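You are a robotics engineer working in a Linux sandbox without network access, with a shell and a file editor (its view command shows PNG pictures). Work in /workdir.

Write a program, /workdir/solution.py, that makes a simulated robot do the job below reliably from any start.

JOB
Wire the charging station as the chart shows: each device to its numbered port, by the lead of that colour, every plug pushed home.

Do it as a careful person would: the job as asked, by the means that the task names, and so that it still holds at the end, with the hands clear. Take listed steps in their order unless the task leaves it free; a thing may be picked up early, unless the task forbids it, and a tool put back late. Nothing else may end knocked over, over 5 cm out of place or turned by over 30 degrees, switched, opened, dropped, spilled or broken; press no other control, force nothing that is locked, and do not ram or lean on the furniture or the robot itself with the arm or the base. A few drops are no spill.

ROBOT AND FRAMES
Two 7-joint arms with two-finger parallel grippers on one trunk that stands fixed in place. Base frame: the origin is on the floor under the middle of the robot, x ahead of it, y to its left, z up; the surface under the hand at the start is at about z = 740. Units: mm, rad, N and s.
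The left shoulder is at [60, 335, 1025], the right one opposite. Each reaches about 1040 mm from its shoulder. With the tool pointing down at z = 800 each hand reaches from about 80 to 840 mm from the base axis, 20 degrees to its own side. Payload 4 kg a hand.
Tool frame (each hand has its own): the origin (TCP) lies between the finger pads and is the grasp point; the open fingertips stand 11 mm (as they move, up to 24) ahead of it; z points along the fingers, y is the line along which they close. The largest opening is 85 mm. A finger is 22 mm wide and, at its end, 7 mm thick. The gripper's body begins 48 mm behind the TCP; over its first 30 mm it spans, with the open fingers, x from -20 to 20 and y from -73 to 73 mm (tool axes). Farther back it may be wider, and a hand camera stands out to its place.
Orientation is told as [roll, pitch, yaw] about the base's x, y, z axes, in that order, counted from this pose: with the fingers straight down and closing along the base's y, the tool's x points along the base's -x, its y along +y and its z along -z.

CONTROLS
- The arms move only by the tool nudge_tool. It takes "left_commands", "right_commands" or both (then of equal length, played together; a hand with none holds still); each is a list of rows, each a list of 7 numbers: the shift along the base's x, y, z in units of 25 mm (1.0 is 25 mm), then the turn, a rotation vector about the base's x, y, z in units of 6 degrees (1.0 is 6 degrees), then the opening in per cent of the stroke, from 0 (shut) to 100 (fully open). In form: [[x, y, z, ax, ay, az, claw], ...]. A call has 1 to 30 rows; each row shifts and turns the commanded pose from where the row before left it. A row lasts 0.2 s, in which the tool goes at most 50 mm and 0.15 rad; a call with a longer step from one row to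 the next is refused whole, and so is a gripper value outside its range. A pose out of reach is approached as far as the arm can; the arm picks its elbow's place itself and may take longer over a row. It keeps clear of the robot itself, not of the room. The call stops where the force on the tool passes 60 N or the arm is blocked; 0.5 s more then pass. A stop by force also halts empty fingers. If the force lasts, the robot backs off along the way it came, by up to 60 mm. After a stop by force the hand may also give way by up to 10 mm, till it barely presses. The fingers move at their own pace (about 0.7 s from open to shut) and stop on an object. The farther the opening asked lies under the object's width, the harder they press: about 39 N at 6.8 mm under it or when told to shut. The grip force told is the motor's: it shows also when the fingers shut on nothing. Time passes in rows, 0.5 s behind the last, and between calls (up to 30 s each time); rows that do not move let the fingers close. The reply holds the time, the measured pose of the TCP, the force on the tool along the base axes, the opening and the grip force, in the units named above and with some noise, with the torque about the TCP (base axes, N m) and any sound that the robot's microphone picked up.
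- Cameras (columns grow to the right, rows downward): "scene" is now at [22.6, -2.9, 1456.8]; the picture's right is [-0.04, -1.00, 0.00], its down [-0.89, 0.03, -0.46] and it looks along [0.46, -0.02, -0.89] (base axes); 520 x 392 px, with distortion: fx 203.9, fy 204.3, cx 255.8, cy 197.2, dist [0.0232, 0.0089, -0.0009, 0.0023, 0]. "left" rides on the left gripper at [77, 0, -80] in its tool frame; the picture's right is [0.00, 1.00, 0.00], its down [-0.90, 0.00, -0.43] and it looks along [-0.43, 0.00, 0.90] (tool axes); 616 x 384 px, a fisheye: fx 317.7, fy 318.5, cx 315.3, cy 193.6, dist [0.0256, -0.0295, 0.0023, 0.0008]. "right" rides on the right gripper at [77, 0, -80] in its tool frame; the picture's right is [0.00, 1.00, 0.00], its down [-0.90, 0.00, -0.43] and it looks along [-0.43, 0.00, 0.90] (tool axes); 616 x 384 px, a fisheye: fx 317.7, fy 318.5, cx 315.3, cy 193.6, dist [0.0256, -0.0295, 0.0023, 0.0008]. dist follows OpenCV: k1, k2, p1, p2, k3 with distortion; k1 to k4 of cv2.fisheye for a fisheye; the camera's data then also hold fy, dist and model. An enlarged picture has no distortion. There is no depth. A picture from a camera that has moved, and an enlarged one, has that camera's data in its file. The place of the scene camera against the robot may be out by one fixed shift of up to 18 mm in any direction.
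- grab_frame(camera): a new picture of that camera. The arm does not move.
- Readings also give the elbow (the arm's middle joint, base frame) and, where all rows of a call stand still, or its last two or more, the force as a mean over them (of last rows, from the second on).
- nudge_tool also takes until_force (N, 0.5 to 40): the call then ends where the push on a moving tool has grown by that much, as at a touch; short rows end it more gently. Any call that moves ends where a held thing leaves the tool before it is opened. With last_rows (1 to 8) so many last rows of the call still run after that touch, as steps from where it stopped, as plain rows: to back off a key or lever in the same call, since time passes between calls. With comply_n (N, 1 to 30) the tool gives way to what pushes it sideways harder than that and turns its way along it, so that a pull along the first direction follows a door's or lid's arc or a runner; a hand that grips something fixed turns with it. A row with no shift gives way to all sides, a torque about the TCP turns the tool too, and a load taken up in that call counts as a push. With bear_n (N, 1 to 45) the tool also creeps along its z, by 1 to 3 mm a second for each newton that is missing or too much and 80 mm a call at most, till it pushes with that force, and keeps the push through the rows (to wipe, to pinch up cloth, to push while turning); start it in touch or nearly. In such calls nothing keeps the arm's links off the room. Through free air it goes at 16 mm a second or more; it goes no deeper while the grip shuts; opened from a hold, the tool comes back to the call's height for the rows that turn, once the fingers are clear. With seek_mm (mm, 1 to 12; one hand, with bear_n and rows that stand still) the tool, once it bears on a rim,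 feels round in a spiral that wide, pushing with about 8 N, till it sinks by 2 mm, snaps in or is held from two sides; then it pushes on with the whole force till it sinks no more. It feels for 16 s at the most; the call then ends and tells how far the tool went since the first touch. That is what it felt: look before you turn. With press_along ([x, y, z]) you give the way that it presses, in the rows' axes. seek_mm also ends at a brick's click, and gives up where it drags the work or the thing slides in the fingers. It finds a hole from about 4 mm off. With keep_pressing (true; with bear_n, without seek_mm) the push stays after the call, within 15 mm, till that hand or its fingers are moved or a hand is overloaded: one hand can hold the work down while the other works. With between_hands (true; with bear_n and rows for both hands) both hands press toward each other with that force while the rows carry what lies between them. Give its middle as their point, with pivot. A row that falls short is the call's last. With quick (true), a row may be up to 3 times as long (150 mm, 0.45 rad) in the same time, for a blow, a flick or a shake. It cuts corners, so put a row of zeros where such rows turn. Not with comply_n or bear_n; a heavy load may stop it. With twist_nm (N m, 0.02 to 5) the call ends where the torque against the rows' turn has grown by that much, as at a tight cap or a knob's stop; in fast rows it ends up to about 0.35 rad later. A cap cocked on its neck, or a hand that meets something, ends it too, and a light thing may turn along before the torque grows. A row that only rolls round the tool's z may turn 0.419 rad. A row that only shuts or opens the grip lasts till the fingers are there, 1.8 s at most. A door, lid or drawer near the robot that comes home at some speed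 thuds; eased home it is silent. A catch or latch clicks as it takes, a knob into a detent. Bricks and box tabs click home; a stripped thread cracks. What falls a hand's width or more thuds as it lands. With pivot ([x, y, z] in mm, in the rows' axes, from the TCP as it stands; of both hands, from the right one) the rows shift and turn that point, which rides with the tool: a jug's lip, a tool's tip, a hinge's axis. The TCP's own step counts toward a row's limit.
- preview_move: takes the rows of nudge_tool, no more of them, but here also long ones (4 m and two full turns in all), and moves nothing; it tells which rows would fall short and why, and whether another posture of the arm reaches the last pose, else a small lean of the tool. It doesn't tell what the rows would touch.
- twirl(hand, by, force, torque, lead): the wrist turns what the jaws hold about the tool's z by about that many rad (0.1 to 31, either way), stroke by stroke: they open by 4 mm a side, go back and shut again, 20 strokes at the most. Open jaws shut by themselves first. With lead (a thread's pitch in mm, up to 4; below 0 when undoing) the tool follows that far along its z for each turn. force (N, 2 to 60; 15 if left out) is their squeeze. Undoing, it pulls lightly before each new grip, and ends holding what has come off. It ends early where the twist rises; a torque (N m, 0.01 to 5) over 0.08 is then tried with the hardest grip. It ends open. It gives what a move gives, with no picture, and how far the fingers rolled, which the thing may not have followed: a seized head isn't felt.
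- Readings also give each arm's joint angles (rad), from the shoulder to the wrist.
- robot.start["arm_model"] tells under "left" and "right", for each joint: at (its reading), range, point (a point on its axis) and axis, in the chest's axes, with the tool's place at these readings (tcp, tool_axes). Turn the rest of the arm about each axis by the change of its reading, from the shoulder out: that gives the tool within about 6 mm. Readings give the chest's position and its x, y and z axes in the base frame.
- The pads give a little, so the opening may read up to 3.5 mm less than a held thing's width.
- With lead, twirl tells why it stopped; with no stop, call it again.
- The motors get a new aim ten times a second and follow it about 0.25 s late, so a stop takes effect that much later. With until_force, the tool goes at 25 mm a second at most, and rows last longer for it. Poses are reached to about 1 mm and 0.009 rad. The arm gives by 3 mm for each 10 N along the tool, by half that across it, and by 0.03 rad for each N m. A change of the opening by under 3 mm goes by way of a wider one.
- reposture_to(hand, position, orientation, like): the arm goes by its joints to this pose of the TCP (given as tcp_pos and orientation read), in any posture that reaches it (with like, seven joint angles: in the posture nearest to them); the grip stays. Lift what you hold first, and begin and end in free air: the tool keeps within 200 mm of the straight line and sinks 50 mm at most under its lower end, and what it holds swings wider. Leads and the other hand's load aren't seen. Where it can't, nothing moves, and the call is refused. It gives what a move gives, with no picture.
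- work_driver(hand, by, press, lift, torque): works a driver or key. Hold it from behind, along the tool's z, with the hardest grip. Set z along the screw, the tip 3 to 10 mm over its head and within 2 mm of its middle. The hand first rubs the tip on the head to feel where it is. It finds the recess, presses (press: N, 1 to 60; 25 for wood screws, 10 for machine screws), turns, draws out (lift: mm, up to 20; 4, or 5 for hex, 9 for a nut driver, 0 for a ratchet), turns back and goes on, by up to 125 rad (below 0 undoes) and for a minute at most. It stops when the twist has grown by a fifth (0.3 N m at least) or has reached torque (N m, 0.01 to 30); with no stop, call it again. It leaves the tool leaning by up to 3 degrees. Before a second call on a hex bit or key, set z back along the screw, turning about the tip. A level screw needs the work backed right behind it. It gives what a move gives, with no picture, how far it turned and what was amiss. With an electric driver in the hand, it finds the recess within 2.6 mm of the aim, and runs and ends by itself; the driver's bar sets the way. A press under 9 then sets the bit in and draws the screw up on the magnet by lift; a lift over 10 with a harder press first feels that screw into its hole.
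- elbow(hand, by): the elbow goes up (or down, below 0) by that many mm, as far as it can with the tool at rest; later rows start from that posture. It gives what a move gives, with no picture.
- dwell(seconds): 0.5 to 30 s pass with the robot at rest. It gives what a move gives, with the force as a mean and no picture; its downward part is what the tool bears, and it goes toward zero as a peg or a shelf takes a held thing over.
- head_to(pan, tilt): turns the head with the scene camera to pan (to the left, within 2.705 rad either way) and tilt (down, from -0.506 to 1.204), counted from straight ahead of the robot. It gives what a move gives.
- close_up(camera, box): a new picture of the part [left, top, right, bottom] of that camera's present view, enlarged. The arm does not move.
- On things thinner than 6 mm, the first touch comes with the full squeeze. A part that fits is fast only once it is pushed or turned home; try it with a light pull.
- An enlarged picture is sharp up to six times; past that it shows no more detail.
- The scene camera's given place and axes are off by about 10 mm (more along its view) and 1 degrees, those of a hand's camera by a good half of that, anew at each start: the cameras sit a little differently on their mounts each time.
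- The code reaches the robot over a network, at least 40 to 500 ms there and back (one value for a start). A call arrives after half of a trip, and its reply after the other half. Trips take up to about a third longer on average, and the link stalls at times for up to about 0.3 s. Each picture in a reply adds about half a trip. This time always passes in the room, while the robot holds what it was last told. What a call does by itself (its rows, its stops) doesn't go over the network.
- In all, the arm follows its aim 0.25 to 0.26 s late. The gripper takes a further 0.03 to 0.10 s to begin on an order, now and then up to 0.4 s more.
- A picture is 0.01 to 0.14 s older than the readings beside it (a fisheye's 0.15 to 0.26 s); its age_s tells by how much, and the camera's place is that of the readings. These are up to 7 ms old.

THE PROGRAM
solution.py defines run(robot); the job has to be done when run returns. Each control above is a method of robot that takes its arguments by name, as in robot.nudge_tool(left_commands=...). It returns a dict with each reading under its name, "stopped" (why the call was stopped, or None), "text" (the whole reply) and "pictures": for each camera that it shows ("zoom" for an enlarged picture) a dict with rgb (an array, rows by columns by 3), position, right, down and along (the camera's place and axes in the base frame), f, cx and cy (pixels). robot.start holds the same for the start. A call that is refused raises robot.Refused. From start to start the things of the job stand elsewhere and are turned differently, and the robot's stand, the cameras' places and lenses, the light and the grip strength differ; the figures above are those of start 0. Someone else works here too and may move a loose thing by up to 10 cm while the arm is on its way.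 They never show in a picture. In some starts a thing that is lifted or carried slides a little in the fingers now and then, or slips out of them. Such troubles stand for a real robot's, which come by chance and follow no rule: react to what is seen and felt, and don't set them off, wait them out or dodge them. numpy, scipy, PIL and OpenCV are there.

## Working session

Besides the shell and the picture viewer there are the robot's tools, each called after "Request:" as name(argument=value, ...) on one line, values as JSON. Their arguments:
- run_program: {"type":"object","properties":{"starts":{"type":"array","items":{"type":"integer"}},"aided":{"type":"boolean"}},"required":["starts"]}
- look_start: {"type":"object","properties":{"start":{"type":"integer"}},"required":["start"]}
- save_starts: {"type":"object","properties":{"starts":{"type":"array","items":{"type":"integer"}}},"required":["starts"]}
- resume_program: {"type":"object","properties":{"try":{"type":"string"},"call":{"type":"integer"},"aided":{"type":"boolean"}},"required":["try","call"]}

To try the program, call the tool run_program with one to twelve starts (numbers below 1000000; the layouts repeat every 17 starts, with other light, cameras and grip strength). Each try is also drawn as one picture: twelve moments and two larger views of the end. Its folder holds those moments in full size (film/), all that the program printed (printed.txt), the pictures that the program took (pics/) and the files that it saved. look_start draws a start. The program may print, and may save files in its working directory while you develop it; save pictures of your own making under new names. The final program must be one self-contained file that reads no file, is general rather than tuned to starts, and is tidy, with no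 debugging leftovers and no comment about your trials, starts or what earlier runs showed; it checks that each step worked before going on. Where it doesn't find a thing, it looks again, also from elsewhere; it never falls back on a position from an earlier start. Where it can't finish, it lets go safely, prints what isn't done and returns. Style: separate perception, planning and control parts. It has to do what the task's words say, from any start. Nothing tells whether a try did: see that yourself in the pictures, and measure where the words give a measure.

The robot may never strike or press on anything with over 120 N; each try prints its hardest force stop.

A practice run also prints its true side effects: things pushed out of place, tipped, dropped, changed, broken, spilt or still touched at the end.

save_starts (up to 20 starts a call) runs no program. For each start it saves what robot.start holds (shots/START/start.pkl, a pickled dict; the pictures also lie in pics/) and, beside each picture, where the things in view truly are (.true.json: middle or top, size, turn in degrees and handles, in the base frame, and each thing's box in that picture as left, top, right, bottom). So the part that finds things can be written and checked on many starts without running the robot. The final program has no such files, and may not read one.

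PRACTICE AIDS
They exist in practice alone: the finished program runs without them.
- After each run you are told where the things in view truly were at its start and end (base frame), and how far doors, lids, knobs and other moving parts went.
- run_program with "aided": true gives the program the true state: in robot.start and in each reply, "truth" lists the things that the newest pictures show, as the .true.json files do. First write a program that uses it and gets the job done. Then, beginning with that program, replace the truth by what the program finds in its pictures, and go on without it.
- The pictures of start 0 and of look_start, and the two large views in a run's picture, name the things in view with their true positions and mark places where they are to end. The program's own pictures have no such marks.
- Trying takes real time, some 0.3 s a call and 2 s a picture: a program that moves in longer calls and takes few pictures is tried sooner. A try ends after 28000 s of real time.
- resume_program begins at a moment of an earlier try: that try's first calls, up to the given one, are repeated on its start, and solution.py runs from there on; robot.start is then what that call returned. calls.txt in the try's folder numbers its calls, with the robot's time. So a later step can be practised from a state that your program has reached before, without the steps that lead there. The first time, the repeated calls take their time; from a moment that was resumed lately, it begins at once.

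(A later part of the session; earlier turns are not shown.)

```bash
cd /workdir; cat dev/p60_survey.py dev/p65_plan.py
```

```text
# ----------------------------------------------------------------------------
# Perception: the state of the whole job
# ----------------------------------------------------------------------------

@dataclass(eq=False)
class Port:
    """A port, the colour that belongs in it, and its place from the middle of the charger's ports."""
    name: str
    colour: str
    offset: np.ndarray
    occupied: bool = False
    home: bool = False


@dataclass
class Station:
    """The row of ports.  Each hand has its own estimate of the middle, which suits its camera."""
    middles: dict
    yaw: float
    ports: list

    @property
    def middle(self):
        return np.mean(list(self.middles.values()), axis=0)

    def point(self, port, hand=None):
        return self.middles.get(hand, self.middle) + port.offset

    def local(self, points):
        """Points as (depth behind the ports' faces, distance to the left)."""
        return (np.asarray(points) - self.middle) @ np.column_stack([heading(self.yaw), across(self.yaw)])

    def on_table(self, points):
        return place(np.atleast_2d(points), np.append(self.middle[:2], TABLE_Z + BODY_HEIGHT / 2), self.yaw)

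    def plug_space(self, port, length):
        """Points on a plug that sits in the port, and on its cable."""
        return place(patch((-length, 0), (-BODY_WIDTH / 2, BODY_WIDTH / 2), 3.0), self.point(port), self.yaw)


@dataclass(eq=False)
class End:
    """A loose end of a lead: its plug, if that shows, and the cable's line from there on."""
    colour: str
    plug: Plug
    line: np.ndarray

    @property
    def point(self):
        return self.plug.centre if self.plug else self.line[0]


class Survey:
    """What the scene camera shows: the occupied ports, the loose ends and all that is in the way."""

    def __init__(self, station, views):
        self.station = station
        near, far = WORK_DEPTH
        middle = station.on_table(((near + far) / 2, 0.0))[0] + 2 * UP
        self.table = TableMap(plan_grid(middle, station.yaw, (far - near, 2 * WORK_HALF_WIDTH), 1.0), views)
        for port in station.ports:
            port.occupied = plug_share(views, station, port) > (0.35 if port.home else 0.6)
            port.home = port.home and port.occupied
        self.lead_points = {colour: self.table.points_of(colour) for colour in COLOURS}
        self.ends = {colour: self.loose_ends(colour) for colour in COLOURS}
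        self.clutter = self.table.clutter()
        self.fixtures = np.vstack([station.on_table(patch((-6, 0), (-STATION_HALF_WIDTH, STATION_HALF_WIDTH), 3.0)),
                                   *(station.plug_space(port, 55) for port in station.ports if port.occupied)])

    def ports(self, colour, occupied=None):
        return [port for port in self.station.ports if port.colour == colour and occupied in (None, port.occupied)]

    def loose_ends(self, colour):
        missing = len(self.ports(colour, False))
        if not missing or len(self.lead_points[colour]) < 100:
            return []
        ends = [End(colour, plug, self.table.trace(colour, plug.tail, plug.yaw + np.pi))
                for plug in self.table.plugs(colour)[:missing]]
        while len(ends) < missing:
            ends.append(End(colour, None, (ends[0].line if ends else self.cable_line(colour))[::-1]))
        return ends

    def cable_line(self, colour):
        """The line of a lead that shows no loose plug: from its port, or else from end to end."""
        points, backward = self.lead_points[colour], self.station.yaw + np.pi
        for port in self.ports(colour, True):
            leaving = self.station.point(port) + 25 * heading(backward)
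            return self.table.trace(colour, min(points, key=lambda point: np.linalg.norm(point - leaving)), backward)
        lines = [self.table.trace(colour, points[len(points) // 2], yaw) for yaw in np.arange(8) * np.pi / 4]
        best = max(range(4), key=lambda k: len(lines[k]) + len(lines[k + 4]))
        return np.vstack([lines[best][:0:-1], lines[best + 4]])


def plug_share(views, station, port):
    """How much of a plug of the port's colour shows in it, from 0 to 1."""
    body = place(patch((-22, -8), (-3.5, 3.5)), station.point(port) + 2 * UP, station.yaw)[None]
    shares = [0.0]
    for view in views:
        colours, inside = view.sample(body)
        if inside.all():
            shares.append((tint_maps(colours / table_grey(view.rgb), 0.7)[port.colour] > 0.62).mean())
    return max(shares)

# ----------------------------------------------------------------------------
# Planning
# ----------------------------------------------------------------------------

GRIP_BEHIND = 3.5
BODY_OPENINGS = (24.0, 18.0)
CABLE_OPENING = 14.0
SHORT_REACH = 62.0
LEASH = 300.0
LOOP_MARGIN = 27.0
CLUTTER_MARGIN = 50.0


@dataclass
class Grip:
    """Where the fingers take a lead.  `yaw` points to the plug's tip; the plug's
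    middle is `reach` away.  A crowded grip may put a finger on another cable."""
    end: End
    point: np.ndarray
    yaw: float
    opening: float
    reach: float
    crowded: bool = False

    @property
    def on_body(self):
        return self.reach <= GRIP_BEHIND


@dataclass
class Spot:
    """Where the fingers lay down what they hold, and the way the plug then points."""
    point: np.ndarray
    yaw: float


@dataclass
class Move:
    """Takes a lead by a grip to a port, or else to one of some spots."""
    grip: Grip
    port: Port = None
    spots: list = field(default_factory=list)
    making_way_for: str = None


def in_frame(points, centre, yaw):
    return (points - centre) @ np.column_stack([heading(yaw), across(yaw)])


def distance_to(things, points):
    return cKDTree(things[:, :2]).query(points[:, :2])[0] if len(things) else np.full(len(points), np.inf)


def distance_to_segments(point, start, ends):
    ways = (ends - start)[:, :2]
    share = np.clip(ways @ (point - start)[:2] / np.maximum((ways ** 2).sum(axis=1), 1e-9), 0, 1)
    return np.linalg.norm(share[:, None] * ways - (point - start)[:2], axis=1)


def fingers_fit(point, yaw, opening, held_width, own, others):
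    """Whether the fingers can come down and close there on nothing but the thing between them."""
    def hit(points, inner):
        along, aside = np.abs(in_frame(points, point, yaw)).T
        return np.sum((along < FINGER_WIDTH / 2 + 1.5) & (aside >= inner)
                      & (aside < opening / 2 + FINGER_THICKNESS + 1.5))

    return hit(own, held_width / 2 + 2.5) + hit(others, 0.0) < 3


def knuckles_clear(station, point, yaw):
    """Whether the wider parts of the hand keep off the devices."""
    return station.local(place(patch((-16, 16), (-45, 45), 100), point, yaw))[:, 0].max() < -4


def body_grip(station, end, own, others):
    point = end.plug.centre - GRIP_BEHIND * heading(end.plug.yaw)
    for opening in BODY_OPENINGS:
        if fingers_fit(point, end.plug.yaw, opening, BODY_WIDTH, own, others) \
                and knuckles_clear(station, point, end.plug.yaw):
            return Grip(end, point, end.plug.yaw, opening, GRIP_BEHIND)
    return None


def cable_grips(station, end, own, others, crowded=False):
    """Places to pinch the cable, from the plug on, some way apart."""
    index = 5 if end.plug else 9
    while index < min(len(end.line) - 3, 0.6 * LEAD_LENGTH / TRACE_STEP):
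        forward = end.line[index - 2] - end.line[index + 2]
        point, yaw = end.line[index], np.arctan2(forward[1], forward[0])
        if fingers_fit(point, yaw, CABLE_OPENING + 4, CABLE_WIDTH + 3, own, others) \
                and knuckles_clear(station, point, yaw) and station.local(point)[0] > HAND_DEPTH[0]:
            reach = TRACE_STEP * index + (BODY_LENGTH / 2 + 3 if end.plug else 0)
            yield Grip(end, point, yaw, CABLE_OPENING, reach, crowded)
            index += 6
        index += 1


def loop_outline(station, ports):
    """Round the ways in which a lead may lie between its two ports, in the station's own axes."""
    first, last = (station.local(station.point(port))[1] for port in ports)
    t = np.linspace(0, 1, 40)[:, None]
    for bulge in np.arange(50.0, LEAD_LENGTH, 5.0):
        corners = np.array([[0, first], [-bulge, first], [-bulge, last], [0, last]]) - [BODY_LENGTH, 0]
        curve = sum(weight * (1 - t) ** (3 - k) * t ** k * corners[k] for k, weight in enumerate((1, 3, 3, 1)))
        if np.linalg.norm(np.diff(curve, axis=0), axis=1).sum() >= LEAD_LENGTH:
            break
    deepest = BODY_LENGTH + np.sqrt(max(LEAD_LENGTH ** 2 - (first - last) ** 2, 0)) / 2
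    apex = [[-deepest, (first + last) / 2 + aside] for aside in (-25, 25)]
    return cv2.convexHull(np.vstack([[0, first], curve, apex, [0, last]]).astype(np.float32))


def outside(outline, points):
    """How far points lie outside an outline; below zero inside it."""
    return np.array([-cv2.pointPolygonTest(outline, (float(u), float(v)), True) for u, v in np.atleast_2d(points)])


class Planner:
    """Proposes moves, best first.

    The leads with the shortest way go first, so that they are fast when the
    others cross them.  Before a lead is wired, loose plugs are taken from where
    its loop will lie.  No plug passes its mate, which would twist the lead, or
    goes so far as to drag it: a lead with a long way goes in stages.  A plug
    that cannot be gripped is drawn clear by its cable."""

    def __init__(self, station):
        self.station = station
        self.loops = {colour: loop_outline(station, [port for port in station.ports if port.colour == colour])
                      for colour in COLOURS}
        self.clearings = dict.fromkeys(COLOURS, 0)
        self.setbacks = []
        self.survey = None

    def note(self, move, worked):
        if move.making_way_for:
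            self.clearings[move.making_way_for] += 1
        if not worked:
            self.setbacks.append(move.grip)

    def failures(self, grip):
        return sum(other.end.colour == grip.end.colour and np.linalg.norm(other.point - grip.point) < 10
                   for other in self.setbacks)

    def moves(self, survey):
        self.survey = survey
        for colour in sorted((colour for colour in COLOURS if survey.ends[colour]), key=self.effort):
            yield from self.clearing_moves(colour)
            yield from self.wiring_moves(colour)
            yield from self.staging_moves(colour)
            yield from self.freeing_moves(colour)

    def effort(self, colour):
        ends, ports = self.survey.ends[colour], self.survey.ports(colour, False)
        now = sorted(self.station.local(end.point)[1] for end in ends)
        wanted = sorted(self.station.local(self.station.point(port))[1] for port in ports)
        setbacks = sum(grip.end.colour == colour for grip in self.setbacks)
        return (np.abs(np.subtract(now, wanted)).mean() + 40 * len(self.in_the_way(colour))
                + 100 * max(setbacks - 4, 0) - 500 * (len(ends) == 1))

    def in_the_way(self, colour):
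        return [end for other in COLOURS if other != colour for end in self.survey.ends[other]
                if outside(self.loops[colour], self.station.local(end.point))[0] < LOOP_MARGIN]

    def surroundings(self, colour):
        points = self.survey.lead_points
        return points[colour], np.vstack([self.survey.fixtures, *(points[c] for c in COLOURS if c != colour)])

    def plug_grip(self, end):
        if end.plug is None or distance_to(self.survey.clutter, end.point[None])[0] < 20:
            return None
        grip = body_grip(self.station, end, *self.surroundings(end.colour))
        return grip if grip and self.failures(grip) < 2 else None

    def grips(self, end):
        """Ways to take an end, the best first."""
        own, others = self.surroundings(end.colour)
        clear = cable_grips(self.station, end, own, np.vstack([others, self.survey.clutter]))
        crowded = cable_grips(self.station, end, own[:0], np.vstack([self.survey.fixtures, self.survey.clutter]), True)
        pinches = [grip for grip in (*clear, *crowded) if not self.failures(grip)]
        return [grip for grip in (self.plug_grip(end), *pinches) if grip][:4]

    def clearing_moves(self, colour):
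        if self.clearings[colour] >= 5:
            return []
        moves = [Move(grip, spots=self.free_spots(grip, end.point, colour), making_way_for=colour)
                 for end in self.in_the_way(colour) for grip in self.grips(end)
                 if grip.reach < SHORT_REACH and not grip.crowded]
        return sorted((move for move in moves if move.spots),
                      key=lambda move: 5 * move.grip.reach + np.linalg.norm(move.spots[0].point - move.grip.point))

    def anchor(self, end):
        """Where the other end of a lead is."""
        return ([other.point for other in self.survey.ends[end.colour] if other is not end]
                + [self.station.point(port) for port in self.survey.ports(end.colour, True)])[0]

    def port_for(self, end):
        """The free port on the end's own side of its lead."""
        leftward = across(self.station.yaw)
        side = (end.point - self.anchor(end)) @ leftward
        return max(self.survey.ports(end.colour, False), key=lambda port: side * port.offset @ leftward)

    def kept_apart(self, end, points):
        """How far points lie to the end's own side of its mate."""
        port = self.port_for(end)
        other = next(other for other in self.survey.ports(end.colour) if other is not port)
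        return (points - self.anchor(end)) @ unit(port.offset - other.offset)

    def wiring_moves(self, colour):
        moves = []
        for end in self.survey.ends[colour]:
            grip, port = self.plug_grip(end), self.port_for(end)
            seat = self.station.point(port) - BODY_LENGTH / 2 * heading(self.station.yaw)
            span = np.linalg.norm(seat - self.anchor(end))
            if grip and span < LEASH and self.kept_apart(end, seat) > 15:
                moves.append((span + 150 * self.failures(grip), Move(grip, port)))
        return [move for _, move in sorted(moves, key=lambda entry: entry[0])]

    def staging_moves(self, colour):
        """Moves that lay a plug nearer to its port, or turn it so that the hand there can take it."""
        moves = []
        for end in self.survey.ends[colour]:
            grip, wanted = self.plug_grip(end), self.before(self.port_for(end))
            spots = self.free_spots(grip, wanted) if grip else []
            if spots:
                gain = np.linalg.norm((grip.point - wanted)[:2]) - np.linalg.norm((spots[0].point - wanted)[:2])
                moves.append((gain, Move(grip, spots=spots)))
        blocked = len(moves) < len(self.survey.ends[colour])
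        return [move for gain, move in sorted(moves, key=lambda entry: -entry[0]) if gain > 40 or not blocked]

    def freeing_moves(self, colour):
        """Moves that take a plug by its cable to where it can be gripped."""
        moves = []
        for end in self.survey.ends[colour]:
            wanted = 0.6 * end.point + 0.4 * self.before(self.port_for(end))
            for grip in self.grips(end):
                if not grip.on_body:
                    spots = self.free_spots(grip, wanted) if grip.reach < SHORT_REACH else []
                    cost = grip.reach + 1000 * grip.crowded + 2000 * (self.plug_grip(end) is not None)
                    moves.append((cost, Move(grip, spots=spots or self.drawing_spots(grip))))
        return [move for _, move in sorted(moves, key=lambda entry: entry[0])]

    def before(self, port):
        return self.station.point(port) - 110 * heading(self.station.yaw)

    def within_bounds(self, grip, points):
        """Which points the fingers may take a grip to: over bare table, and not so far as to pull its other plug out."""
        depth, aside = self.station.local(points).T
        usable = (depth > HAND_DEPTH[0]) & (depth < HAND_DEPTH[1]) & (np.abs(aside) < WORK_HALF_WIDTH - 40)
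        for port in self.survey.ports(grip.end.colour, True):
            usable &= np.linalg.norm(points - self.station.point(port), axis=1) < LEASH + 50 - grip.reach
        return usable & (distance_to(self.survey.clutter, points) > CLUTTER_MARGIN)

    def drawing_spots(self, grip):
        """Spots to which a cable is pulled so that its plug follows."""
        yaws = grip.yaw + np.array([0.0, 0.6, -0.6, 1.2, -1.2, 1.8, -1.8])
        points = np.array([grip.point - 70 * heading(yaw) for yaw in yaws])
        return [Spot(point, grip.yaw + (yaw - grip.yaw) / 2)
                for point, yaw, usable in zip(points, yaws, self.within_bounds(grip, points)) if usable]

    def free_spots(self, grip, wanted, making_way_for=None):
        """Spots that leave a grip's plug lying clear, those that leave it near `wanted` first."""
        survey, station, end = self.survey, self.station, grip.end
        local = patch(PLUG_DEPTH, (-WORK_HALF_WIDTH + 40, WORK_HALF_WIDTH - 40), 8.0)
        middles = station.on_table(local)
        halfway = int(LEAD_LENGTH / TRACE_STEP / 2)
        bend = end.line[min(halfway, len(end.line) - 1)]
        ahead, aside = in_frame(middles, bend, station.yaw).T
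        yaws = station.yaw + np.clip(np.arctan2(aside, np.maximum(ahead, 100)), -0.4, 0.4)
        headings = np.array([heading(yaw) for yaw in yaws])
        points = middles - grip.reach * headings

        things = np.vstack([self.surroundings(end.colour)[1], end.line[halfway + 20:], self.anchor(end)])
        room = distance_to(things, middles)
        cost = np.linalg.norm((middles - wanted)[:, :2], axis=1) + 5 * np.maximum(40 - room, 0)
        cost += 2 * np.maximum(22 - distance_to(things, middles - 32 * headings), 0)
        cost += np.maximum(PLUG_DEPTH[0] + 60 - local[:, 0], 0)
        for colour in COLOURS:
            if colour != end.colour and survey.ends[colour]:
                cost += 40 * (outside(self.loops[colour], local) < LOOP_MARGIN)
        for other in (other for ends in survey.ends.values() for other in ends if other is not end):
            cost += 60 * (distance_to_segments(other.point, bend, middles) < 24)
            if other.colour != end.colour:
                cost += 25 * np.any([distance_to_segments(at, bend, middles) < 9 for at in other.line[::4]], axis=0)

        span = max(LEASH - 15, np.linalg.norm(end.point - self.anchor(end)) - 30)
        usable = (room > 27) & self.within_bounds(grip, points) & (np.linalg.norm(middles - end.point, axis=1) > 20)
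        usable &= (np.linalg.norm(middles - self.anchor(end), axis=1) < span) & (self.kept_apart(end, middles) > 40)
        usable &= distance_to(survey.clutter, middles) > CLUTTER_MARGIN
        if making_way_for:
            usable &= outside(self.loops[making_way_for], local) > LOOP_MARGIN + 10

        chosen = []
        for index in np.argsort(cost):
            if usable[index] and all(np.linalg.norm(points[index] - spot.point) > 45 for spot in chosen):
                chosen.append(Spot(points[index], yaws[index]))
                if len(chosen) == 6:
                    break
        return chosen
```

```bash
cd /workdir; cat dev/p70_arm.py; cat dev/x_trace.py
```

```text
# ----------------------------------------------------------------------------
# Control: the robot and its arms
# ----------------------------------------------------------------------------

class Trouble(Exception):
    """A step did not work; the program looks again and plans anew."""


def pose(position, yaw=0.0, pitch=0.0, roll=0.0):
    return np.array([*position, roll, pitch, yaw], float)


def shifted(base, shift):
    return base + np.array([*shift, 0.0, 0.0, 0.0])


class Rig:
    """The robot with its latest readings."""

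    def __init__(self, robot):
        self.robot = robot
        self.readings = dict(robot.start)
        self.sounds = []
        self.arms = {name: Arm(self, name) for name in HANDS}
        self.scene_mount = np.zeros(6)
        self.head = self.scene = None

    def call(self, control, **arguments):
        try:
            reply = getattr(self.robot, control)(**arguments)
        except self.robot.Refused as refusal:
            raise Trouble(f"{control} was refused: {refusal}") from refusal
        self.readings.update(reply)
        self.sounds += [line for line in reply["text"].splitlines() if line.startswith("heard")]
        return reply

    def heard(self, sound):
        return any(sound in line for line in self.sounds)

    def enlarge(self, camera, whole, points, mount):
        """A close-up of the part of the view `whole` that holds the points."""
        pixels = whole.project(points)
        size = np.array(whole.picture["rgb"].shape[1::-1])
        low = np.clip(pixels.min(axis=0), 0, size - 40)
        high = np.clip(pixels.max(axis=0), low + 40, size)
        reply = self.call("close_up", camera=camera, box=[int(round(edge)) for edge in (*low, *high)])
        return View(reply["pictures"]["zoom"], mount)

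    def turn_head(self, pan, tilt):
        if self.head != (pan, tilt):
            self.call("head_to", pan=pan, tilt=tilt)
            self.call("dwell", seconds=0.5)
            self.head, self.scene = (pan, tilt), self.call("grab_frame", camera="scene")["pictures"]["scene"]

    def scene_close_up(self, points):
        return self.enlarge("scene", View(self.scene, self.scene_mount), points, self.scene_mount)


class Arm:
    """One arm.  Poses are [x, y, z, roll, pitch, yaw]; the yaw is not wrapped,
    so that the wrist turns the way on which it has room."""

    def __init__(self, rig, name):
        self.rig, self.name, self.side = rig, name, SIDE[name]
        self.mount = np.zeros(6)
        self.aim = pose((0, 0, 0), self.side * WRIST_MIDDLE)
        self.aim = self.measured
        self.claw = self.width / STROKE * 100

    def reading(self, key):
        return np.array(self.rig.readings[f"{self.name}_{key}"], float)

    @property
    def measured(self):
        now = np.concatenate([self.reading("tcp_pos"), self.reading("orientation")])
        now[5] = self.aim[5] + wrap(now[5] - self.aim[5])
        return now

    @property
    def width(self):
        return float(self.reading("grip_width"))

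    def wrist_yaw(self, yaw):
        return self.side * WRIST_MIDDLE + wrap(yaw - self.side * WRIST_MIDDLE)

    def rows(self, waypoints, step, turn):
        rows, start = [], self.aim
        for goal in waypoints:
            count = int(np.ceil(max(np.linalg.norm(goal[:3] - start[:3]) / step,
                                    np.linalg.norm(goal[3:] - start[3:]) / turn, 1)))
            way = np.linspace(start, goal, count + 1)
            for before, after in zip(way, way[1:]):
                rotation = Rotation.from_matrix(tool_axes(*after[3:]) @ tool_axes(*before[3:]).T)
                rows.append([*((after[:3] - before[:3]) / 25), *(np.degrees(rotation.as_rotvec()) / 6),
                             np.clip(self.claw, 0, 100)])
            start = goal
        return [[float(value) for value in row] for row in rows]

    def move(self, *waypoints, step=40.0, settle=0, **options):
        """Goes through the waypoints; returns why it was stopped, or None."""
        rows = self.rows([*waypoints, *[waypoints[-1]] * settle], step, 0.13)
        for first in range(0, len(rows), 30):
            reply = self.rig.call("nudge_tool", **{f"{self.name}_commands": rows[first:first + 30]}, **options)
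            if reply["stopped"] or "out of reach" in reply["text"]:
                self.aim = self.measured
                return reply["stopped"] or "out of reach"
        self.aim = waypoints[-1]
        return None

    def go(self, *waypoints, **options):
        """A move that has to arrive."""
        stopped = self.move(*waypoints, **options)
        if stopped:
            raise Trouble(f"the {self.name} arm did not arrive: {stopped}")

    def set_opening(self, millimetres):
        self.claw = millimetres / STROKE * 100
        self.move(self.aim, settle=2)

    def reaches(self, *waypoints):
        rows = self.rows(waypoints, 200.0, 0.8)
        return "every row is in reach" in self.rig.call("preview_move", **{f"{self.name}_commands": rows})["text"]

    def park(self):
        """Takes the arm out of the scene camera's view, in a posture from which it reaches the most."""
        goal = pose(PARK_POSITION * [1, self.side, 1], self.side * PARK_YAW)
        if self.move(goal) or np.abs(self.reading("joint angles") - PARK_JOINTS).max() > 0.8:
            self.rig.call("reposture_to", hand=self.name, position=goal[:3].tolist(), orientation=goal[3:].tolist(),
                          like=PARK_JOINTS)
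            self.aim = goal
            self.aim = self.measured

    def camera(self):
        """The hand camera's whole view from where the arm stands, without a picture."""
        now = self.measured
        axes = tool_axes(*now[3:])
        right, down, along = (axes @ CAMERA_AXES_IN_TOOL).T
        picture = dict(self.rig.robot.start["pictures"][self.name], position=now[:3] + axes @ CAMERA_IN_TOOL,
                       right=right, down=down, along=along)
        return View(picture, self.mount)

    def look(self, points):
        return self.rig.enlarge(self.name, self.camera(), points, self.mount)
import pickle, traceback, time
np.set_printoptions(precision=2, suppress=True, linewidth=200)
TXT=[]; LOG=[]; RIG=[]
def _t(): return RIG[0].readings['time_s'] if RIG else 0
def T(*a): TXT.append(f"{_t():6.1f} "+' '.join(str(x) for x in a))
_print=print
def print(*a): T('PRINT',*a); (_print(*a) if not str(a[0]).startswith('Trying') else None)
_call=Rig.call; NC=[0]
def call(self,control,**kw):
    if not RIG: RIG.append(self)
    r=_call(self,control,**kw); NC[0]+=1
    if control=='nudge_tool':
        h='left' if 'left_commands' in kw else 'right'
        snd=[l for l in r['text'].splitlines() if l.startswith('heard')]
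        T(f'   #{NC[0]}',h[0],r[h+'_tcp_pos'],r[h+'_orientation'],'F',r[h+'_ft_force'],'w',r[h+'_grip_width'],kw.get('until_force',''),(r['stopped'] or '').replace('the force on the tool changed by as much as was asked','FORCE')[:90].split(';')[0],*snd)
    elif control=='preview_move' and 'every row' not in r['text']: T('   preview',r['text'][:110])
    elif control=='reposture_to': T('   reposture',kw['hand'],r['stopped'])
    elif control=='close_up': LOG.append(dict(kind='pic',t=_t(),n=NC[0],cam=kw['camera'],pic=r['pictures']['zoom'],read={k:v for k,v in self.readings.items() if k not in('pictures','arm_model')}))
    return r
Rig.call=call
def spy(owner,name,fmt):
    f=getattr(owner,name) if owner else globals()[name]
    def g(*a,**k):
        r=f(*a,**k); T(name,fmt(r,*a)); return r
    setattr(owner,name,g) if owner else globals().__setitem__(name,g)
def _sv(r,rig,st):
    LOG.append(dict(kind='survey',t=_t(),n=NC[0],station=dict(middles=st.middles,yaw=st.yaw,ports=[dict(vars(p)) for p in st.ports]),mount=rig.scene_mount,mounts={h:a.mount for h,a in rig.arms.items()}))
    return f'#{NC[0]} '+''.join(p.colour[0].upper() if p.home else (p.colour[0] if p.occupied else '.') for p in sorted(st.ports,key=lambda p:-p.offset[1]))+' '+' '.join(f"{c[0]}{np.int32(st.local(e.point))}{int(np.degrees(e.plug.yaw)) if e.plug else '?'}" for c in COLOURS for e in r.ends[c])
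spy(None,'take_survey',_sv)
def _ch(r,job,sv):
    if r is None: return None
    h,m,spot,turn=r; LOG.append(dict(kind='choice',point=m.grip.point,goal=spot.point if spot else job.station.point(m.port)))
    return f"{h.arm.name} {m.grip.end.colour} {np.int32(job.station.local(m.grip.point))} reach {m.grip.reach} open {m.grip.opening} -> {m.port.name if m.port else (np.int32(job.station.local(spot.point)).tolist(),round(float(spot.yaw),2))} for {m.making_way_for}{' CROWDED' if m.grip.crowded else ''} turn {turn:.1f}"
spy(Job,'choose',_ch)
spy(None,'fit_charger',lambda r,*a:f'{len(a[0])} {r}')
spy(None,'find_station',lambda r,*a:f'{r.middles} {r.yaw:.4f} '+' '.join(f'{p.colour[0]}{p.offset}' for p in r.ports))
spy(None,'measure_hold',lambda r,*a:r and np.array([r.ahead,r.left,r.below,r.pitch]))
spy(Handler,'line_up',lambda r,h,p:r is not None and f'{r} vs plan {(r-h.port_pose(p,0))[:3]} slots {SL[-1]}')
spy(Handler,'check_grip',lambda r,h,g,*a:f'{r.point-g.point} {wrap(r.yaw-g.yaw):.2f} open {r.opening}')
spy(Handler,'depth',lambda r,*a:round(r,2))
spy(Handler,'inspect',lambda r,h,p:f'{p.name} {r and (r.centre-h.station.point(p,h.arm.name))[:2]} {r and round(r.score,2)}')
SL=[]; _fs=find_slots
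def find_slots(*a):
    r=_fs(*a); SL.append([round(c,2) for _,c in r]); return r
import os
MOST_STEPS=26
_fst=find_station
def find_station(rig):
    if rig.robot.start['time_s']>0:
        d,n=open('/workdir/tmp/resume.txt').read().split()
        e=[e for e in pickle.load(open(f'/workdir/runs/{d}/log.pkl','rb')) if e['kind']=='survey' and e['n']<=int(n)][-1]; s=e['station']
        rig.scene_mount=e['mount']
        for h,m in e['mounts'].items(): rig.arms[h].mount=m
        rig.turn_head(*HEAD_POSES[0])
        return Station(s['middles'],s['yaw'],[Port(**p) for p in s['ports']])
    return _fst(rig)
_run=run
def run(robot):
    if robot.start['time_s']>0:
        pics={h:robot.grab_frame(camera=h)['pictures'][h] for h in HANDS}
        robot.start.update(robot.dwell(seconds=0.5)); robot.start['pictures']=pics
    try: _run(robot)
    except Exception: T(traceback.format_exc()); raise
    finally:
        open('log.txt','w').write('\n'.join(TXT)+'\n'); pickle.dump(LOG,open('log.pkl','wb'))
```

```bash
cd /workdir; cat dev/p80_job.py
```

```text
# ----------------------------------------------------------------------------
# Control: finding the station
# ----------------------------------------------------------------------------

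HEAD_POSES = ((0.0, 1.0), (0.25, 0.9), (-0.25, 0.9), (0.0, 1.15), (0.0, 0.75))
# Viewpoints of a left hand: distance, elevation, and the tool's yaw, pitch and roll.
CHARGER_VIEWPOINTS = ((200, 0.62, 0.0, -0.55, 0.0), (185, 0.75, -0.25, -0.35, 0.0), (185, 0.75, 0.55, -0.35, 0.0),
                      (185, 0.75, 0.0, -0.35, -0.3), (165, 0.85, 0.0, -0.05, 0.0))
DEVICE_VIEWPOINTS = ((175, 0.9, 0.0, -0.1, 0.0), (200, 0.55, 0.0, -0.6, 0.0), (190, 0.7, 0.3, -0.4, 0.0))


def face_corners(middle, yaw, width, height):
    return [middle + left * width / 2 * across(yaw) + up * height / 2 * UP for left in (-1, 1) for up in (-1, 1)]


def sight_charger(rig):
    """Finds the charger's ports with the scene camera; returns the close-up and their pixels in it."""
    for pan, tilt in HEAD_POSES:
        rig.turn_head(pan, tilt)
        area = rig.scene_close_up(place(patch((-230, 230), (-400, 400), 500), np.array([600, 0, TABLE_Z]), 0.0))
        for middle, yaw in charger_candidates(area)[:3]:
            view = rig.scene_close_up(place(patch((-90, 90), (-150, 150), 500), middle, yaw))
            pixels = find_charger_ports(view, middle, yaw, 45)
            if pixels is not None:
                return view, pixels
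    raise Trouble("the charger was not found")


def look_from(arm, target, station_yaw, viewpoint, width):
    """A close-up of the upright face round a target, or None if the arm cannot get to the viewpoint."""
    distance, elevation, yaw, pitch, roll = viewpoint
    yaw = station_yaw + arm.side * yaw
    lens = target - distance * (np.cos(elevation) * heading(yaw) - np.sin(elevation) * UP)
    goal = pose(lens - tool_axes(arm.side * roll, pitch, yaw) @ CAMERA_IN_TOOL, yaw, pitch, arm.side * roll)
    if not arm.reaches(goal) or arm.move(goal, settle=2):
        return None
    return arm.look(face_corners(target, station_yaw, width, 90))


def calibrate_hand(arm, middle, yaw):
    """Corrects the hand camera's mount from several views of the charger; returns its ports' middle and yaw."""
    sightings = []
    for viewpoint in CHARGER_VIEWPOINTS:
        view = look_from(arm, middle, yaw, viewpoint, 190 if sightings else 230)
        pixels = view and find_charger_ports(view, middle, yaw, 15 if sightings else 45)
        if pixels is not None:
            sightings.append((view, pixels))
            middle, yaw = row_pose(view, pixels)
    if len(sightings) >= 3:
        middle, yaw, mount, miss = fit_charger(sightings, middle, yaw)
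        if miss < 1.5:
            arm.mount = mount
            return middle, yaw
    raise Trouble(f"the {arm.name} hand did not get a clear sight of the charger")


def find_device_ports(arm, middle, yaw):
    """The ports on the arm's side of the charger as (offset from `middle`, the device's colour)."""
    target = middle + arm.side * (CHARGER_SIZE[1] / 2 + STATION_HALF_WIDTH) / 2 * across(yaw)
    width = STATION_HALF_WIDTH - CHARGER_SIZE[1] / 2
    groups = []
    for viewpoint in DEVICE_VIEWPOINTS:
        view = look_from(arm, target, yaw, viewpoint, width + 20)
        for point, contrast in find_slots(view, target, yaw, (22, width), 6) if view else []:
            if contrast > 0.4:
                group = next((g for g in groups if abs((g[0][1] - point) @ across(yaw)) < 5), None)
                groups.append([(view, point)]) if group is None else group.append((view, point))
    ports = []
    for group in groups:
        if len(group) > 1:
            views, points = zip(*group)
            point, miss = triangulate(views, points)
            if miss < 1.5 and abs(point[2] - middle[2]) < 4:
                point = np.mean([view.hit(view.project(p), middle, UP) for view, p in group], axis=0)
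                ports.append((point - middle, face_colour(views[-1], point, yaw)))
    return ports


def find_wires(rig, middle, yaw):
    """Reads the chart, turning the head if need be."""
    home = rig.head
    try:
        for pan, tilt in (home, *HEAD_POSES[1:]):
            rig.turn_head(pan, tilt)
            for width in (720, 520):
                view = rig.scene_close_up(face_corners(chart_grid(middle, yaw).middle, yaw, width, 300))
                wires = read_chart(view, middle, yaw)
                if wires:
                    return wires
        raise Trouble("the chart could not be read")
    finally:
        rig.turn_head(*home)


def find_station(rig):
    """Measures all ports, reads the chart and registers the scene camera against the hands."""
    view, pixels = sight_charger(rig)
    middle, yaw = row_pose(view, pixels)
    middles, devices = {}, []
    for arm in rig.arms.values():
        arm.claw = 100.0
        middle, yaw = calibrate_hand(arm, middle, yaw)
        middles[arm.name] = middle
        devices += find_device_ports(arm, middle, yaw)
        arm.park()
    if len(devices) != len(COLOURS):
        raise Trouble(f"{len(devices)} device ports were found")
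    devices.sort(key=lambda device: -device[0] @ across(yaw))
    leftward = devices[0][0] - devices[-1][0]
    station = Station(middles, float(np.arctan2(-leftward[0], leftward[1])), [])
    rig.scene_mount = fit_mount(view, pixels, port_row(station.middle, station.yaw, CHARGER_PITCH))

    wires = find_wires(rig, station.middle, station.yaw)
    numbered = port_row(np.zeros(3), station.yaw, CHARGER_PITCH)
    for wire, device in zip(wires, match_devices(wires, [shade for _, shade in devices])):
        station.ports += [Port(f"the charger's port {wire.number}", wire.colour, numbered[wire.number - 1]),
                          Port(f"device {device + 1} from the left", wire.colour, devices[device][0])]
    return station


def take_survey(rig, station):
    near, far = WORK_DEPTH
    halves = [sorted((-side * 30, side * (WORK_HALF_WIDTH + 10))) for side in SIDE.values()]
    return Survey(station, [rig.scene_close_up(station.on_table(patch((near, far + 45), half, 900))) for half in halves])


# ----------------------------------------------------------------------------
# Control: handling the plugs
# ----------------------------------------------------------------------------

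HOVER_Z = TABLE_Z + 120.0
CARRY_Z = TABLE_Z + 80.0
GRIP_Z = TABLE_Z + FINGER_REACH + 1.3
STAND_OFF = 12.0
TIP_AHEAD = BODY_LENGTH / 2 + NOSE_LENGTH
TUG = 5.0
SEATING_FORCE = 6.0
PORT_OPENING = 21.0
TIPPING_ROLL = 0.8


def at_height(place_, z):
    """A point or a pose, moved up or down to z."""
    return np.array([*place_[:2], z, *place_[3:]])


class Handler:
    """Carries out moves with one arm."""

    def __init__(self, arm, station):
        self.arm, self.rig, self.station = arm, arm.rig, station
        self.grey = np.full(3, 120.0)
        self.below = GRIP_Z - TABLE_Z - BODY_HEIGHT / 2
        self.tipping_side = arm.side

    # The poses of a move

    def hover_pose(self, point, yaw):
        return pose(at_height(point + 47 * heading(yaw), HOVER_Z), yaw)

    def port_pose(self, port, depth, rise=0.0):
        """The hand with a held plug's tip `depth` inside the port."""
        ahead = (depth - TIP_AHEAD - GRIP_BEHIND) * heading(self.station.yaw)
        return pose(self.station.point(port, self.arm.name) + ahead + (self.below + rise) * UP, self.station.yaw)

    def laying_poses(self, grip, spot, turn):
        """Down on to a spot; a plug that is held by its cable is drawn straight on the way."""
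        drag = (0.0 if grip.on_body else min(grip.reach, 50.0)) * heading(spot.yaw)
        return [pose(at_height(spot.point + share * drag, z), self.arm.wrist_yaw(spot.yaw + turn))
                for share, z in ((1.0, CARRY_Z), (0.6, GRIP_Z + 16), (0.0, GRIP_Z + 8))]

    def can_do(self, move, spot, turn):
        yaw = self.arm.wrist_yaw(move.grip.yaw + turn)
        tighter = yaw - self.arm.side * 0.1
        way = [self.hover_pose(move.grip.point, yaw), pose(at_height(move.grip.point, GRIP_Z - 5), tighter),
               pose(at_height(move.grip.point, CARRY_Z), yaw)]
        if move.port:
            return self.arm.reaches(*way, self.port_pose(move.port, -45, 30), self.port_pose(move.port, 24))
        return self.arm.reaches(*way, *self.laying_poses(move.grip, spot, turn))

    # Taking hold

    def look_down(self, point, yaw, size):
        """A fine map of the surroundings of a point, from right above it."""
        self.arm.go(self.hover_pose(point, yaw), settle=2)
        view = self.arm.look(place(patch((-size / 2, size / 2), (-size / 2, size / 2), size), point, yaw))
        self.grey = table_grey(view.rgb)
        return TableMap(plan_grid(point, yaw, (size, size), 2.5), [view], 0.45)

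    def check_grip(self, grip, turn, fixtures):
        """Looks at the lead from above and returns the grip as it has to be now."""
        colour = grip.end.colour
        level = TABLE_Z + (BODY_HEIGHT - 1 if grip.on_body else CABLE_WIDTH / 2)
        table = self.look_down(at_height(grip.point, level), self.arm.wrist_yaw(grip.yaw + turn), 100)
        own = table.points_of(colour)[::4]
        others = np.vstack([fixtures, *(table.points_of(other)[::4] for other in COLOURS if other != colour)])
        if grip.on_body:
            plugs = [plug for plug in table.plugs(colour) if np.linalg.norm(plug.centre - grip.end.point) < 18]
            plug = min(plugs, key=lambda plug: np.linalg.norm(plug.centre - grip.end.point), default=None)
            if plug is None or np.cos(plug.yaw - grip.yaw) < 0.85:
                raise Trouble(f"the {colour} plug is not where it was seen")
            grip = body_grip(self.station, End(colour, plug, grip.end.line), own, others)
        else:
            near = own[np.linalg.norm((own - grip.point)[:, :2], axis=1) < 10]
            if len(near) < 20:
                raise Trouble(f"the {colour} cable is not where it was seen")
            point = near.mean(axis=0)
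            fits = grip.crowded or fingers_fit(point, grip.yaw, grip.opening, CABLE_WIDTH + 4, own, others)
            grip = replace(grip, point=point) if fits else None
        if grip is None:
            raise Trouble(f"there is no room for the fingers at the {colour} lead")
        return grip

    def feel_down(self, goal):
        """Goes down towards a pose, and on till something is touched; returns whether it was."""
        near = shifted(goal, 9 * UP)
        return bool(self.arm.aim[2] > near[2] and self.arm.move(near, step=5, until_force=3)
                    or self.arm.move(shifted(goal, -9 * UP), step=1.5, until_force=3))

    def take(self, grip, turn):
        """Closes the fingers on the lead, their tips just off the table.  Returns
        whether the plug is held squarely enough for a port."""
        arm = self.arm
        over = pose(at_height(grip.point, CARRY_Z), arm.aim[5] + wrap(grip.yaw + turn - arm.aim[5]))
        arm.claw = grip.opening / STROKE * 100
        arm.go(over, at_height(over, GRIP_Z + 38), step=25)
        touched = self.feel_down(at_height(over, GRIP_Z))
        surface = arm.measured[2] - FINGER_REACH
        if surface > TABLE_Z + 10:
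            raise Trouble("the fingers met something above the table")
        arm.go(at_height(over, arm.measured[2] + (1.3 if grip.on_body else 0.7)))
        arm.set_opening(0)
        self.below = arm.measured[2] - surface - BODY_HEIGHT / 2
        low, high = (BODY_HEIGHT - 2, BODY_WIDTH + 1.4) if grip.on_body else (1.0, CABLE_WIDTH + 2)
        if not low < arm.width < high:
            arm.set_opening(max(grip.opening, arm.width + 5))
            raise Trouble(f"the fingers did not close on the {grip.end.colour} lead alone")
        return touched and surface < TABLE_Z + 2.5 and arm.width > BODY_WIDTH - 1.5

    # Laying down

    def carry(self, *waypoints):
        """Lifts what is held, away from the ports, and moves on with it; stops if the lead tugs."""
        start = self.arm.aim
        if self.station.local(start[:3])[0] > -50:
            start = shifted(start, 8 * UP - 20 * heading(self.station.yaw))
        self.arm.go(start, at_height(start, CARRY_Z), *waypoints, step=20, until_force=TUG)

    def lay(self, grip, spot, turn):
        arm = self.arm
        if not grip.on_body and self.station.local(grip.point)[0] > HAND_DEPTH[0] + 55:
            arm.go(shifted(arm.aim, 8 * UP - 35 * heading(grip.yaw)), step=20, until_force=TUG)
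        self.carry(*self.laying_poses(grip, spot, turn))
        if grip.on_body and arm.width < (BODY_HEIGHT + BODY_WIDTH) / 2:
            self.tip_over()
        else:
            self.put_down()

    def put_down(self):
        self.feel_down(at_height(self.arm.aim, GRIP_Z))
        self.arm.set_opening(self.arm.width + 12)

    def tip_over(self):
        """Lets go of a plug that is held on its edge, so far rolled that it falls flat."""
        arm = self.arm
        for side in (self.tipping_side, -self.tipping_side):
            rolled = pose(at_height(arm.aim[:3] - side * 15 * across(arm.aim[5]), GRIP_Z + 20), arm.aim[5],
                          roll=side * TIPPING_ROLL)
            if arm.reaches(rolled, at_height(rolled, GRIP_Z - 5)):
                self.tipping_side = -side
                arm.go(at_height(arm.aim, GRIP_Z + 20), rolled)
                self.feel_down(at_height(rolled, GRIP_Z))
                arm.go(shifted(arm.aim, 4 * UP))
                arm.set_opening(arm.width + 10)
                arm.move(shifted(arm.aim, 20 * hand_axes(arm.aim)[:, 2]), step=5, until_force=TUG)
                return
        self.put_down()

    def rise(self):
        """Lifts the hand, and opens it wide as soon as it is above the cables, so that nothing stays in it."""
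        arm = self.arm
        if arm.aim[2] < CARRY_Z:
            arm.move(at_height(arm.aim, arm.aim[2] + 22), step=5, until_force=3)
        arm.set_opening(max(arm.width, 46))
        arm.move(pose(at_height(arm.aim[:3], max(arm.aim[2], HOVER_Z)), arm.aim[5]), step=25)

    def withdraw(self):
        """Lifts the hand clear, laying down first what it may still hold, and parks it."""
        arm = self.arm
        if arm.claw == 0 and arm.width > 1.0:
            depth = self.station.local(arm.aim[:3])[0]
            if depth > -85:
                arm.move(shifted(arm.aim, -(85 + depth) * heading(self.station.yaw)), step=5, until_force=2 * TUG)
            self.put_down()
        self.rise()
        arm.park()

    # Plugging in

    def see_hold(self, colour):
        hand = self.arm.measured
        ahead, left, up = hand_axes(hand).T
        view = self.arm.look([hand[:3] + x * ahead + y * left - self.below * up for x in (-28, 55) for y in (-16, 16)])
        return view, measure_hold(view, hand, colour, self.below, self.grey)

    def line_up(self, port):
        """Sees the plug and the port in one picture.  Returns the pose that
        puts the tip in the port's mouth, or None if the plug sits badly."""
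        arm, yaw = self.arm, self.station.yaw
        view, hold = self.see_hold(port.colour)
        if hold is None or abs(hold.pitch) > 0.16 or abs(hold.ahead - GRIP_BEHIND) > 4:
            return None
        mouth = at_height(self.station.point(port, arm.name), TABLE_Z + PORT_RISE)
        for point, contrast in find_slots(view, mouth, yaw, (15, 20), 1):
            if contrast > 0.3:
                mouth = view.hit(view.project(point), mouth, UP)
        tilt = hold.pitch if abs(hold.pitch) > 0.05 else 0.0
        tip = np.array([hold.ahead + TIP_AHEAD * np.cos(tilt), hold.left, -hold.below - TIP_AHEAD * np.sin(tilt)])
        return pose(mouth - hand_axes(pose(mouth, yaw, -tilt)) @ tip, yaw, -tilt)

    def depth(self, mouth):
        return float((self.arm.measured[:3] - mouth[:3]) @ heading(self.station.yaw))

    def push_home(self, mouth):
        """Pushes till the plug snaps in or stands firm at its full depth; returns whether it did."""
        self.rig.sounds.clear()
        for force in (16.0, 21.0):
            way = (14 + 0.7 * force) * heading(self.station.yaw)
            self.arm.move(shifted(self.arm.aim, way), step=1.0, until_force=force)
            if self.rig.heard("snap"):
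                return self.bear_on()
            if self.depth(mouth) < 2.5:
                return False
        return self.depth(mouth) > NOSE_LENGTH - 1.0 and self.bear_on()

    def bear_on(self):
        """Holds the plug against the bottom of its port, ready for the fingers to open; returns whether it is there."""
        forward = heading(self.station.yaw)
        for _ in range(6):
            self.arm.move(shifted(self.arm.aim, 1.5 * forward), settle=3)
            if self.arm.reading("ft_force") @ forward < -SEATING_FORCE:
                return True
        return False

    def release(self):
        """Opens the fingers while they bear on the plug, and then takes the push off."""
        held = self.arm.measured
        self.arm.set_opening(max(PORT_OPENING, self.arm.width + 6))
        self.arm.move(shifted(held, -heading(self.station.yaw)))

    def insert(self, port):
        """Brings the held plug to the port and pushes it home; returns whether that worked."""
        arm, forward = self.arm, heading(self.station.yaw)
        centring = 0.25 * ((arm.camera().origin - arm.measured[:3]) @ across(arm.aim[5])) * across(self.station.yaw)
        self.carry(self.port_pose(port, -45, 30), self.port_pose(port, -STAND_OFF - 12))
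        arm.go(shifted(self.port_pose(port, -STAND_OFF), centring), step=6, settle=2)
        for rise in (0.0, 1.7, -1.7):
            mouth = self.line_up(port)
            if mouth is None:
                return False
            mouth = shifted(mouth, rise * UP)
            arm.go(shifted(mouth, -5 * forward), step=4, settle=2)
            error = (arm.aim - arm.measured)[:3]
            arm.go(shifted(arm.aim, 2 * forward + error - (error @ forward) * forward), step=2)
            if self.push_home(mouth):
                return True
            arm.go(shifted(mouth, -STAND_OFF * forward + centring - rise * UP), step=4, settle=2)
        return False

    # Whole moves

    def carry_out(self, move, spot, turn, planner):
        """Returns whether the move did what it was meant to."""
        self.arm.claw = move.grip.opening / STROKE * 100
        grip = self.check_grip(move.grip, turn, planner.survey.fixtures)
        square = self.take(grip, turn)
        if move.port and square and self.insert(move.port):
            self.release()
            move.port.home = True
            return True
        if move.port:
            spot = next((spot for spot in planner.free_spots(move.grip, planner.before(move.port))
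                         if self.arm.reaches(*self.laying_poses(grip, spot, turn))), None)
            if spot is None:
                raise Trouble("there is no room to lay the plug down")
        self.lay(grip, spot, turn)
        return move.port is None

    def inspect(self, port):
        """The plug in a port as seen from above, or None."""
        yaw = self.station.yaw
        seat = self.station.point(port, self.arm.name) - BODY_LENGTH / 2 * heading(yaw)
        table = self.look_down(seat + (BODY_HEIGHT / 2 - 1) * UP, yaw, 80)
        fitting = [plug for plug in table.plugs(port.colour)
                   if np.linalg.norm((plug.centre - seat)[:2]) < 10 and np.cos(plug.yaw - yaw) > 0.95]
        return fitting[0] if fitting else None

    def make_sure(self, port):
        """Looks at a plug in its port and presses it home once more."""
        arm, yaw = self.arm, self.station.yaw
        arm.claw = PORT_OPENING / STROKE * 100
        plug = self.inspect(port)
        if plug is None:
            port.home = False
            raise Trouble(f"no {port.colour} plug shows in {port.name}")
        gap = (self.station.point(port, arm.name) - plug.centre) @ heading(yaw) - BODY_LENGTH / 2
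        port.home = port.home and gap < 1.5
        grip = pose(at_height(plug.centre - GRIP_BEHIND * heading(yaw), GRIP_Z + PORT_RISE - BODY_HEIGHT / 2), yaw)
        arm.go(shifted(grip, 60 * UP), shifted(grip, 25 * UP), step=25)
        arm.go(grip, step=4, settle=1, until_force=3)
        arm.set_opening(0)
        if abs(arm.width - BODY_WIDTH) < 2.5:
            mouth = shifted(grip, (gap - NOSE_LENGTH - 1.0) * heading(yaw))
            port.home = self.bear_on() if port.home else self.push_home(mouth)
        self.release()
        self.rise()


# ----------------------------------------------------------------------------
# The job
# ----------------------------------------------------------------------------

MOST_STEPS = 60


class Job:
    def __init__(self, rig, station):
        self.rig, self.station = rig, station
        self.planner = Planner(station)
        self.handlers = [Handler(arm, station) for arm in rig.arms.values()]

    def nearest_first(self, *points):
        return sorted(self.handlers, key=lambda handler: max(
            np.linalg.norm(point[:2] - SHOULDER[handler.arm.name]) for point in points))

    def choose(self, survey):
        """The planner's best move that a hand can reach, as (handler, move, spot, turn of the hand)."""
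        for move in self.planner.moves(survey):
            for spot in [None] if move.port else move.spots:
                goal = self.station.point(move.port) if move.port else spot.point
                for turn in (0.0,) if move.port else (0.0, np.pi):
                    for handler in self.nearest_first(move.grip.point, goal):
                        if handler.can_do(move, spot, turn):
                            return handler, move, spot, turn
        return None

    @staticmethod
    def attempt(action, *arguments):
        """Runs an action and returns its result, or False if it ran into trouble."""
        try:
            return action(*arguments)
        except Trouble as trouble:
            print(f"Trying again: {trouble}.")
            return False

    def check_ports(self, ports):
        for handler in self.handlers:
            own = [port for port in ports if self.nearest_first(self.station.point(port))[0] is handler]
            for port in sorted(own, key=lambda port: -handler.arm.side * port.offset @ across(self.station.yaw)):
                if self.attempt(handler.make_sure, port) is False:
                    self.attempt(handler.withdraw)
            self.attempt(handler.arm.park)

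    def work(self):
        """Looks, makes one move and looks again, until all plugs have been seen to be home."""
        checked, other_views = False, list(HEAD_POSES[1:])
        for _ in range(MOST_STEPS):
            survey = take_survey(self.rig, self.station)
            unsure = [port for port in self.station.ports if port.occupied and not port.home]
            if all(port.home for port in self.station.ports):
                if checked:
                    return
                self.check_ports(self.station.ports)
                checked = True
                continue
            checked = False
            choice = self.attempt(self.choose, survey)
            if choice:
                handler, move, spot, turn = choice
                self.planner.note(move, self.attempt(handler.carry_out, move, spot, turn, self.planner))
                self.attempt(handler.withdraw)
            elif unsure:
                self.check_ports(unsure)
            elif other_views:
                self.rig.turn_head(*other_views.pop(0))
                self.planner.setbacks.clear()
            else:
                return


def run(robot):
    rig = Rig(robot)
    station = None
    try:
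        for attempts_left in (2, 1, 0):
            for arm in rig.arms.values():
                arm.park()
            try:
                station = find_station(rig)
                break
            except Trouble:
                if not attempts_left:
                    raise
        Job(rig, station).work()
    except Trouble as trouble:
        print(f"Stopped: {trouble}.")
    if station is None:
        print("Not done: nothing is wired.")
        return
    undone = [f"the {port.colour} plug is not home in {port.name}" for port in station.ports if not port.home]
    print(f"Not done: {'; '.join(undone)}." if undone else "All eight plugs are home.")
```

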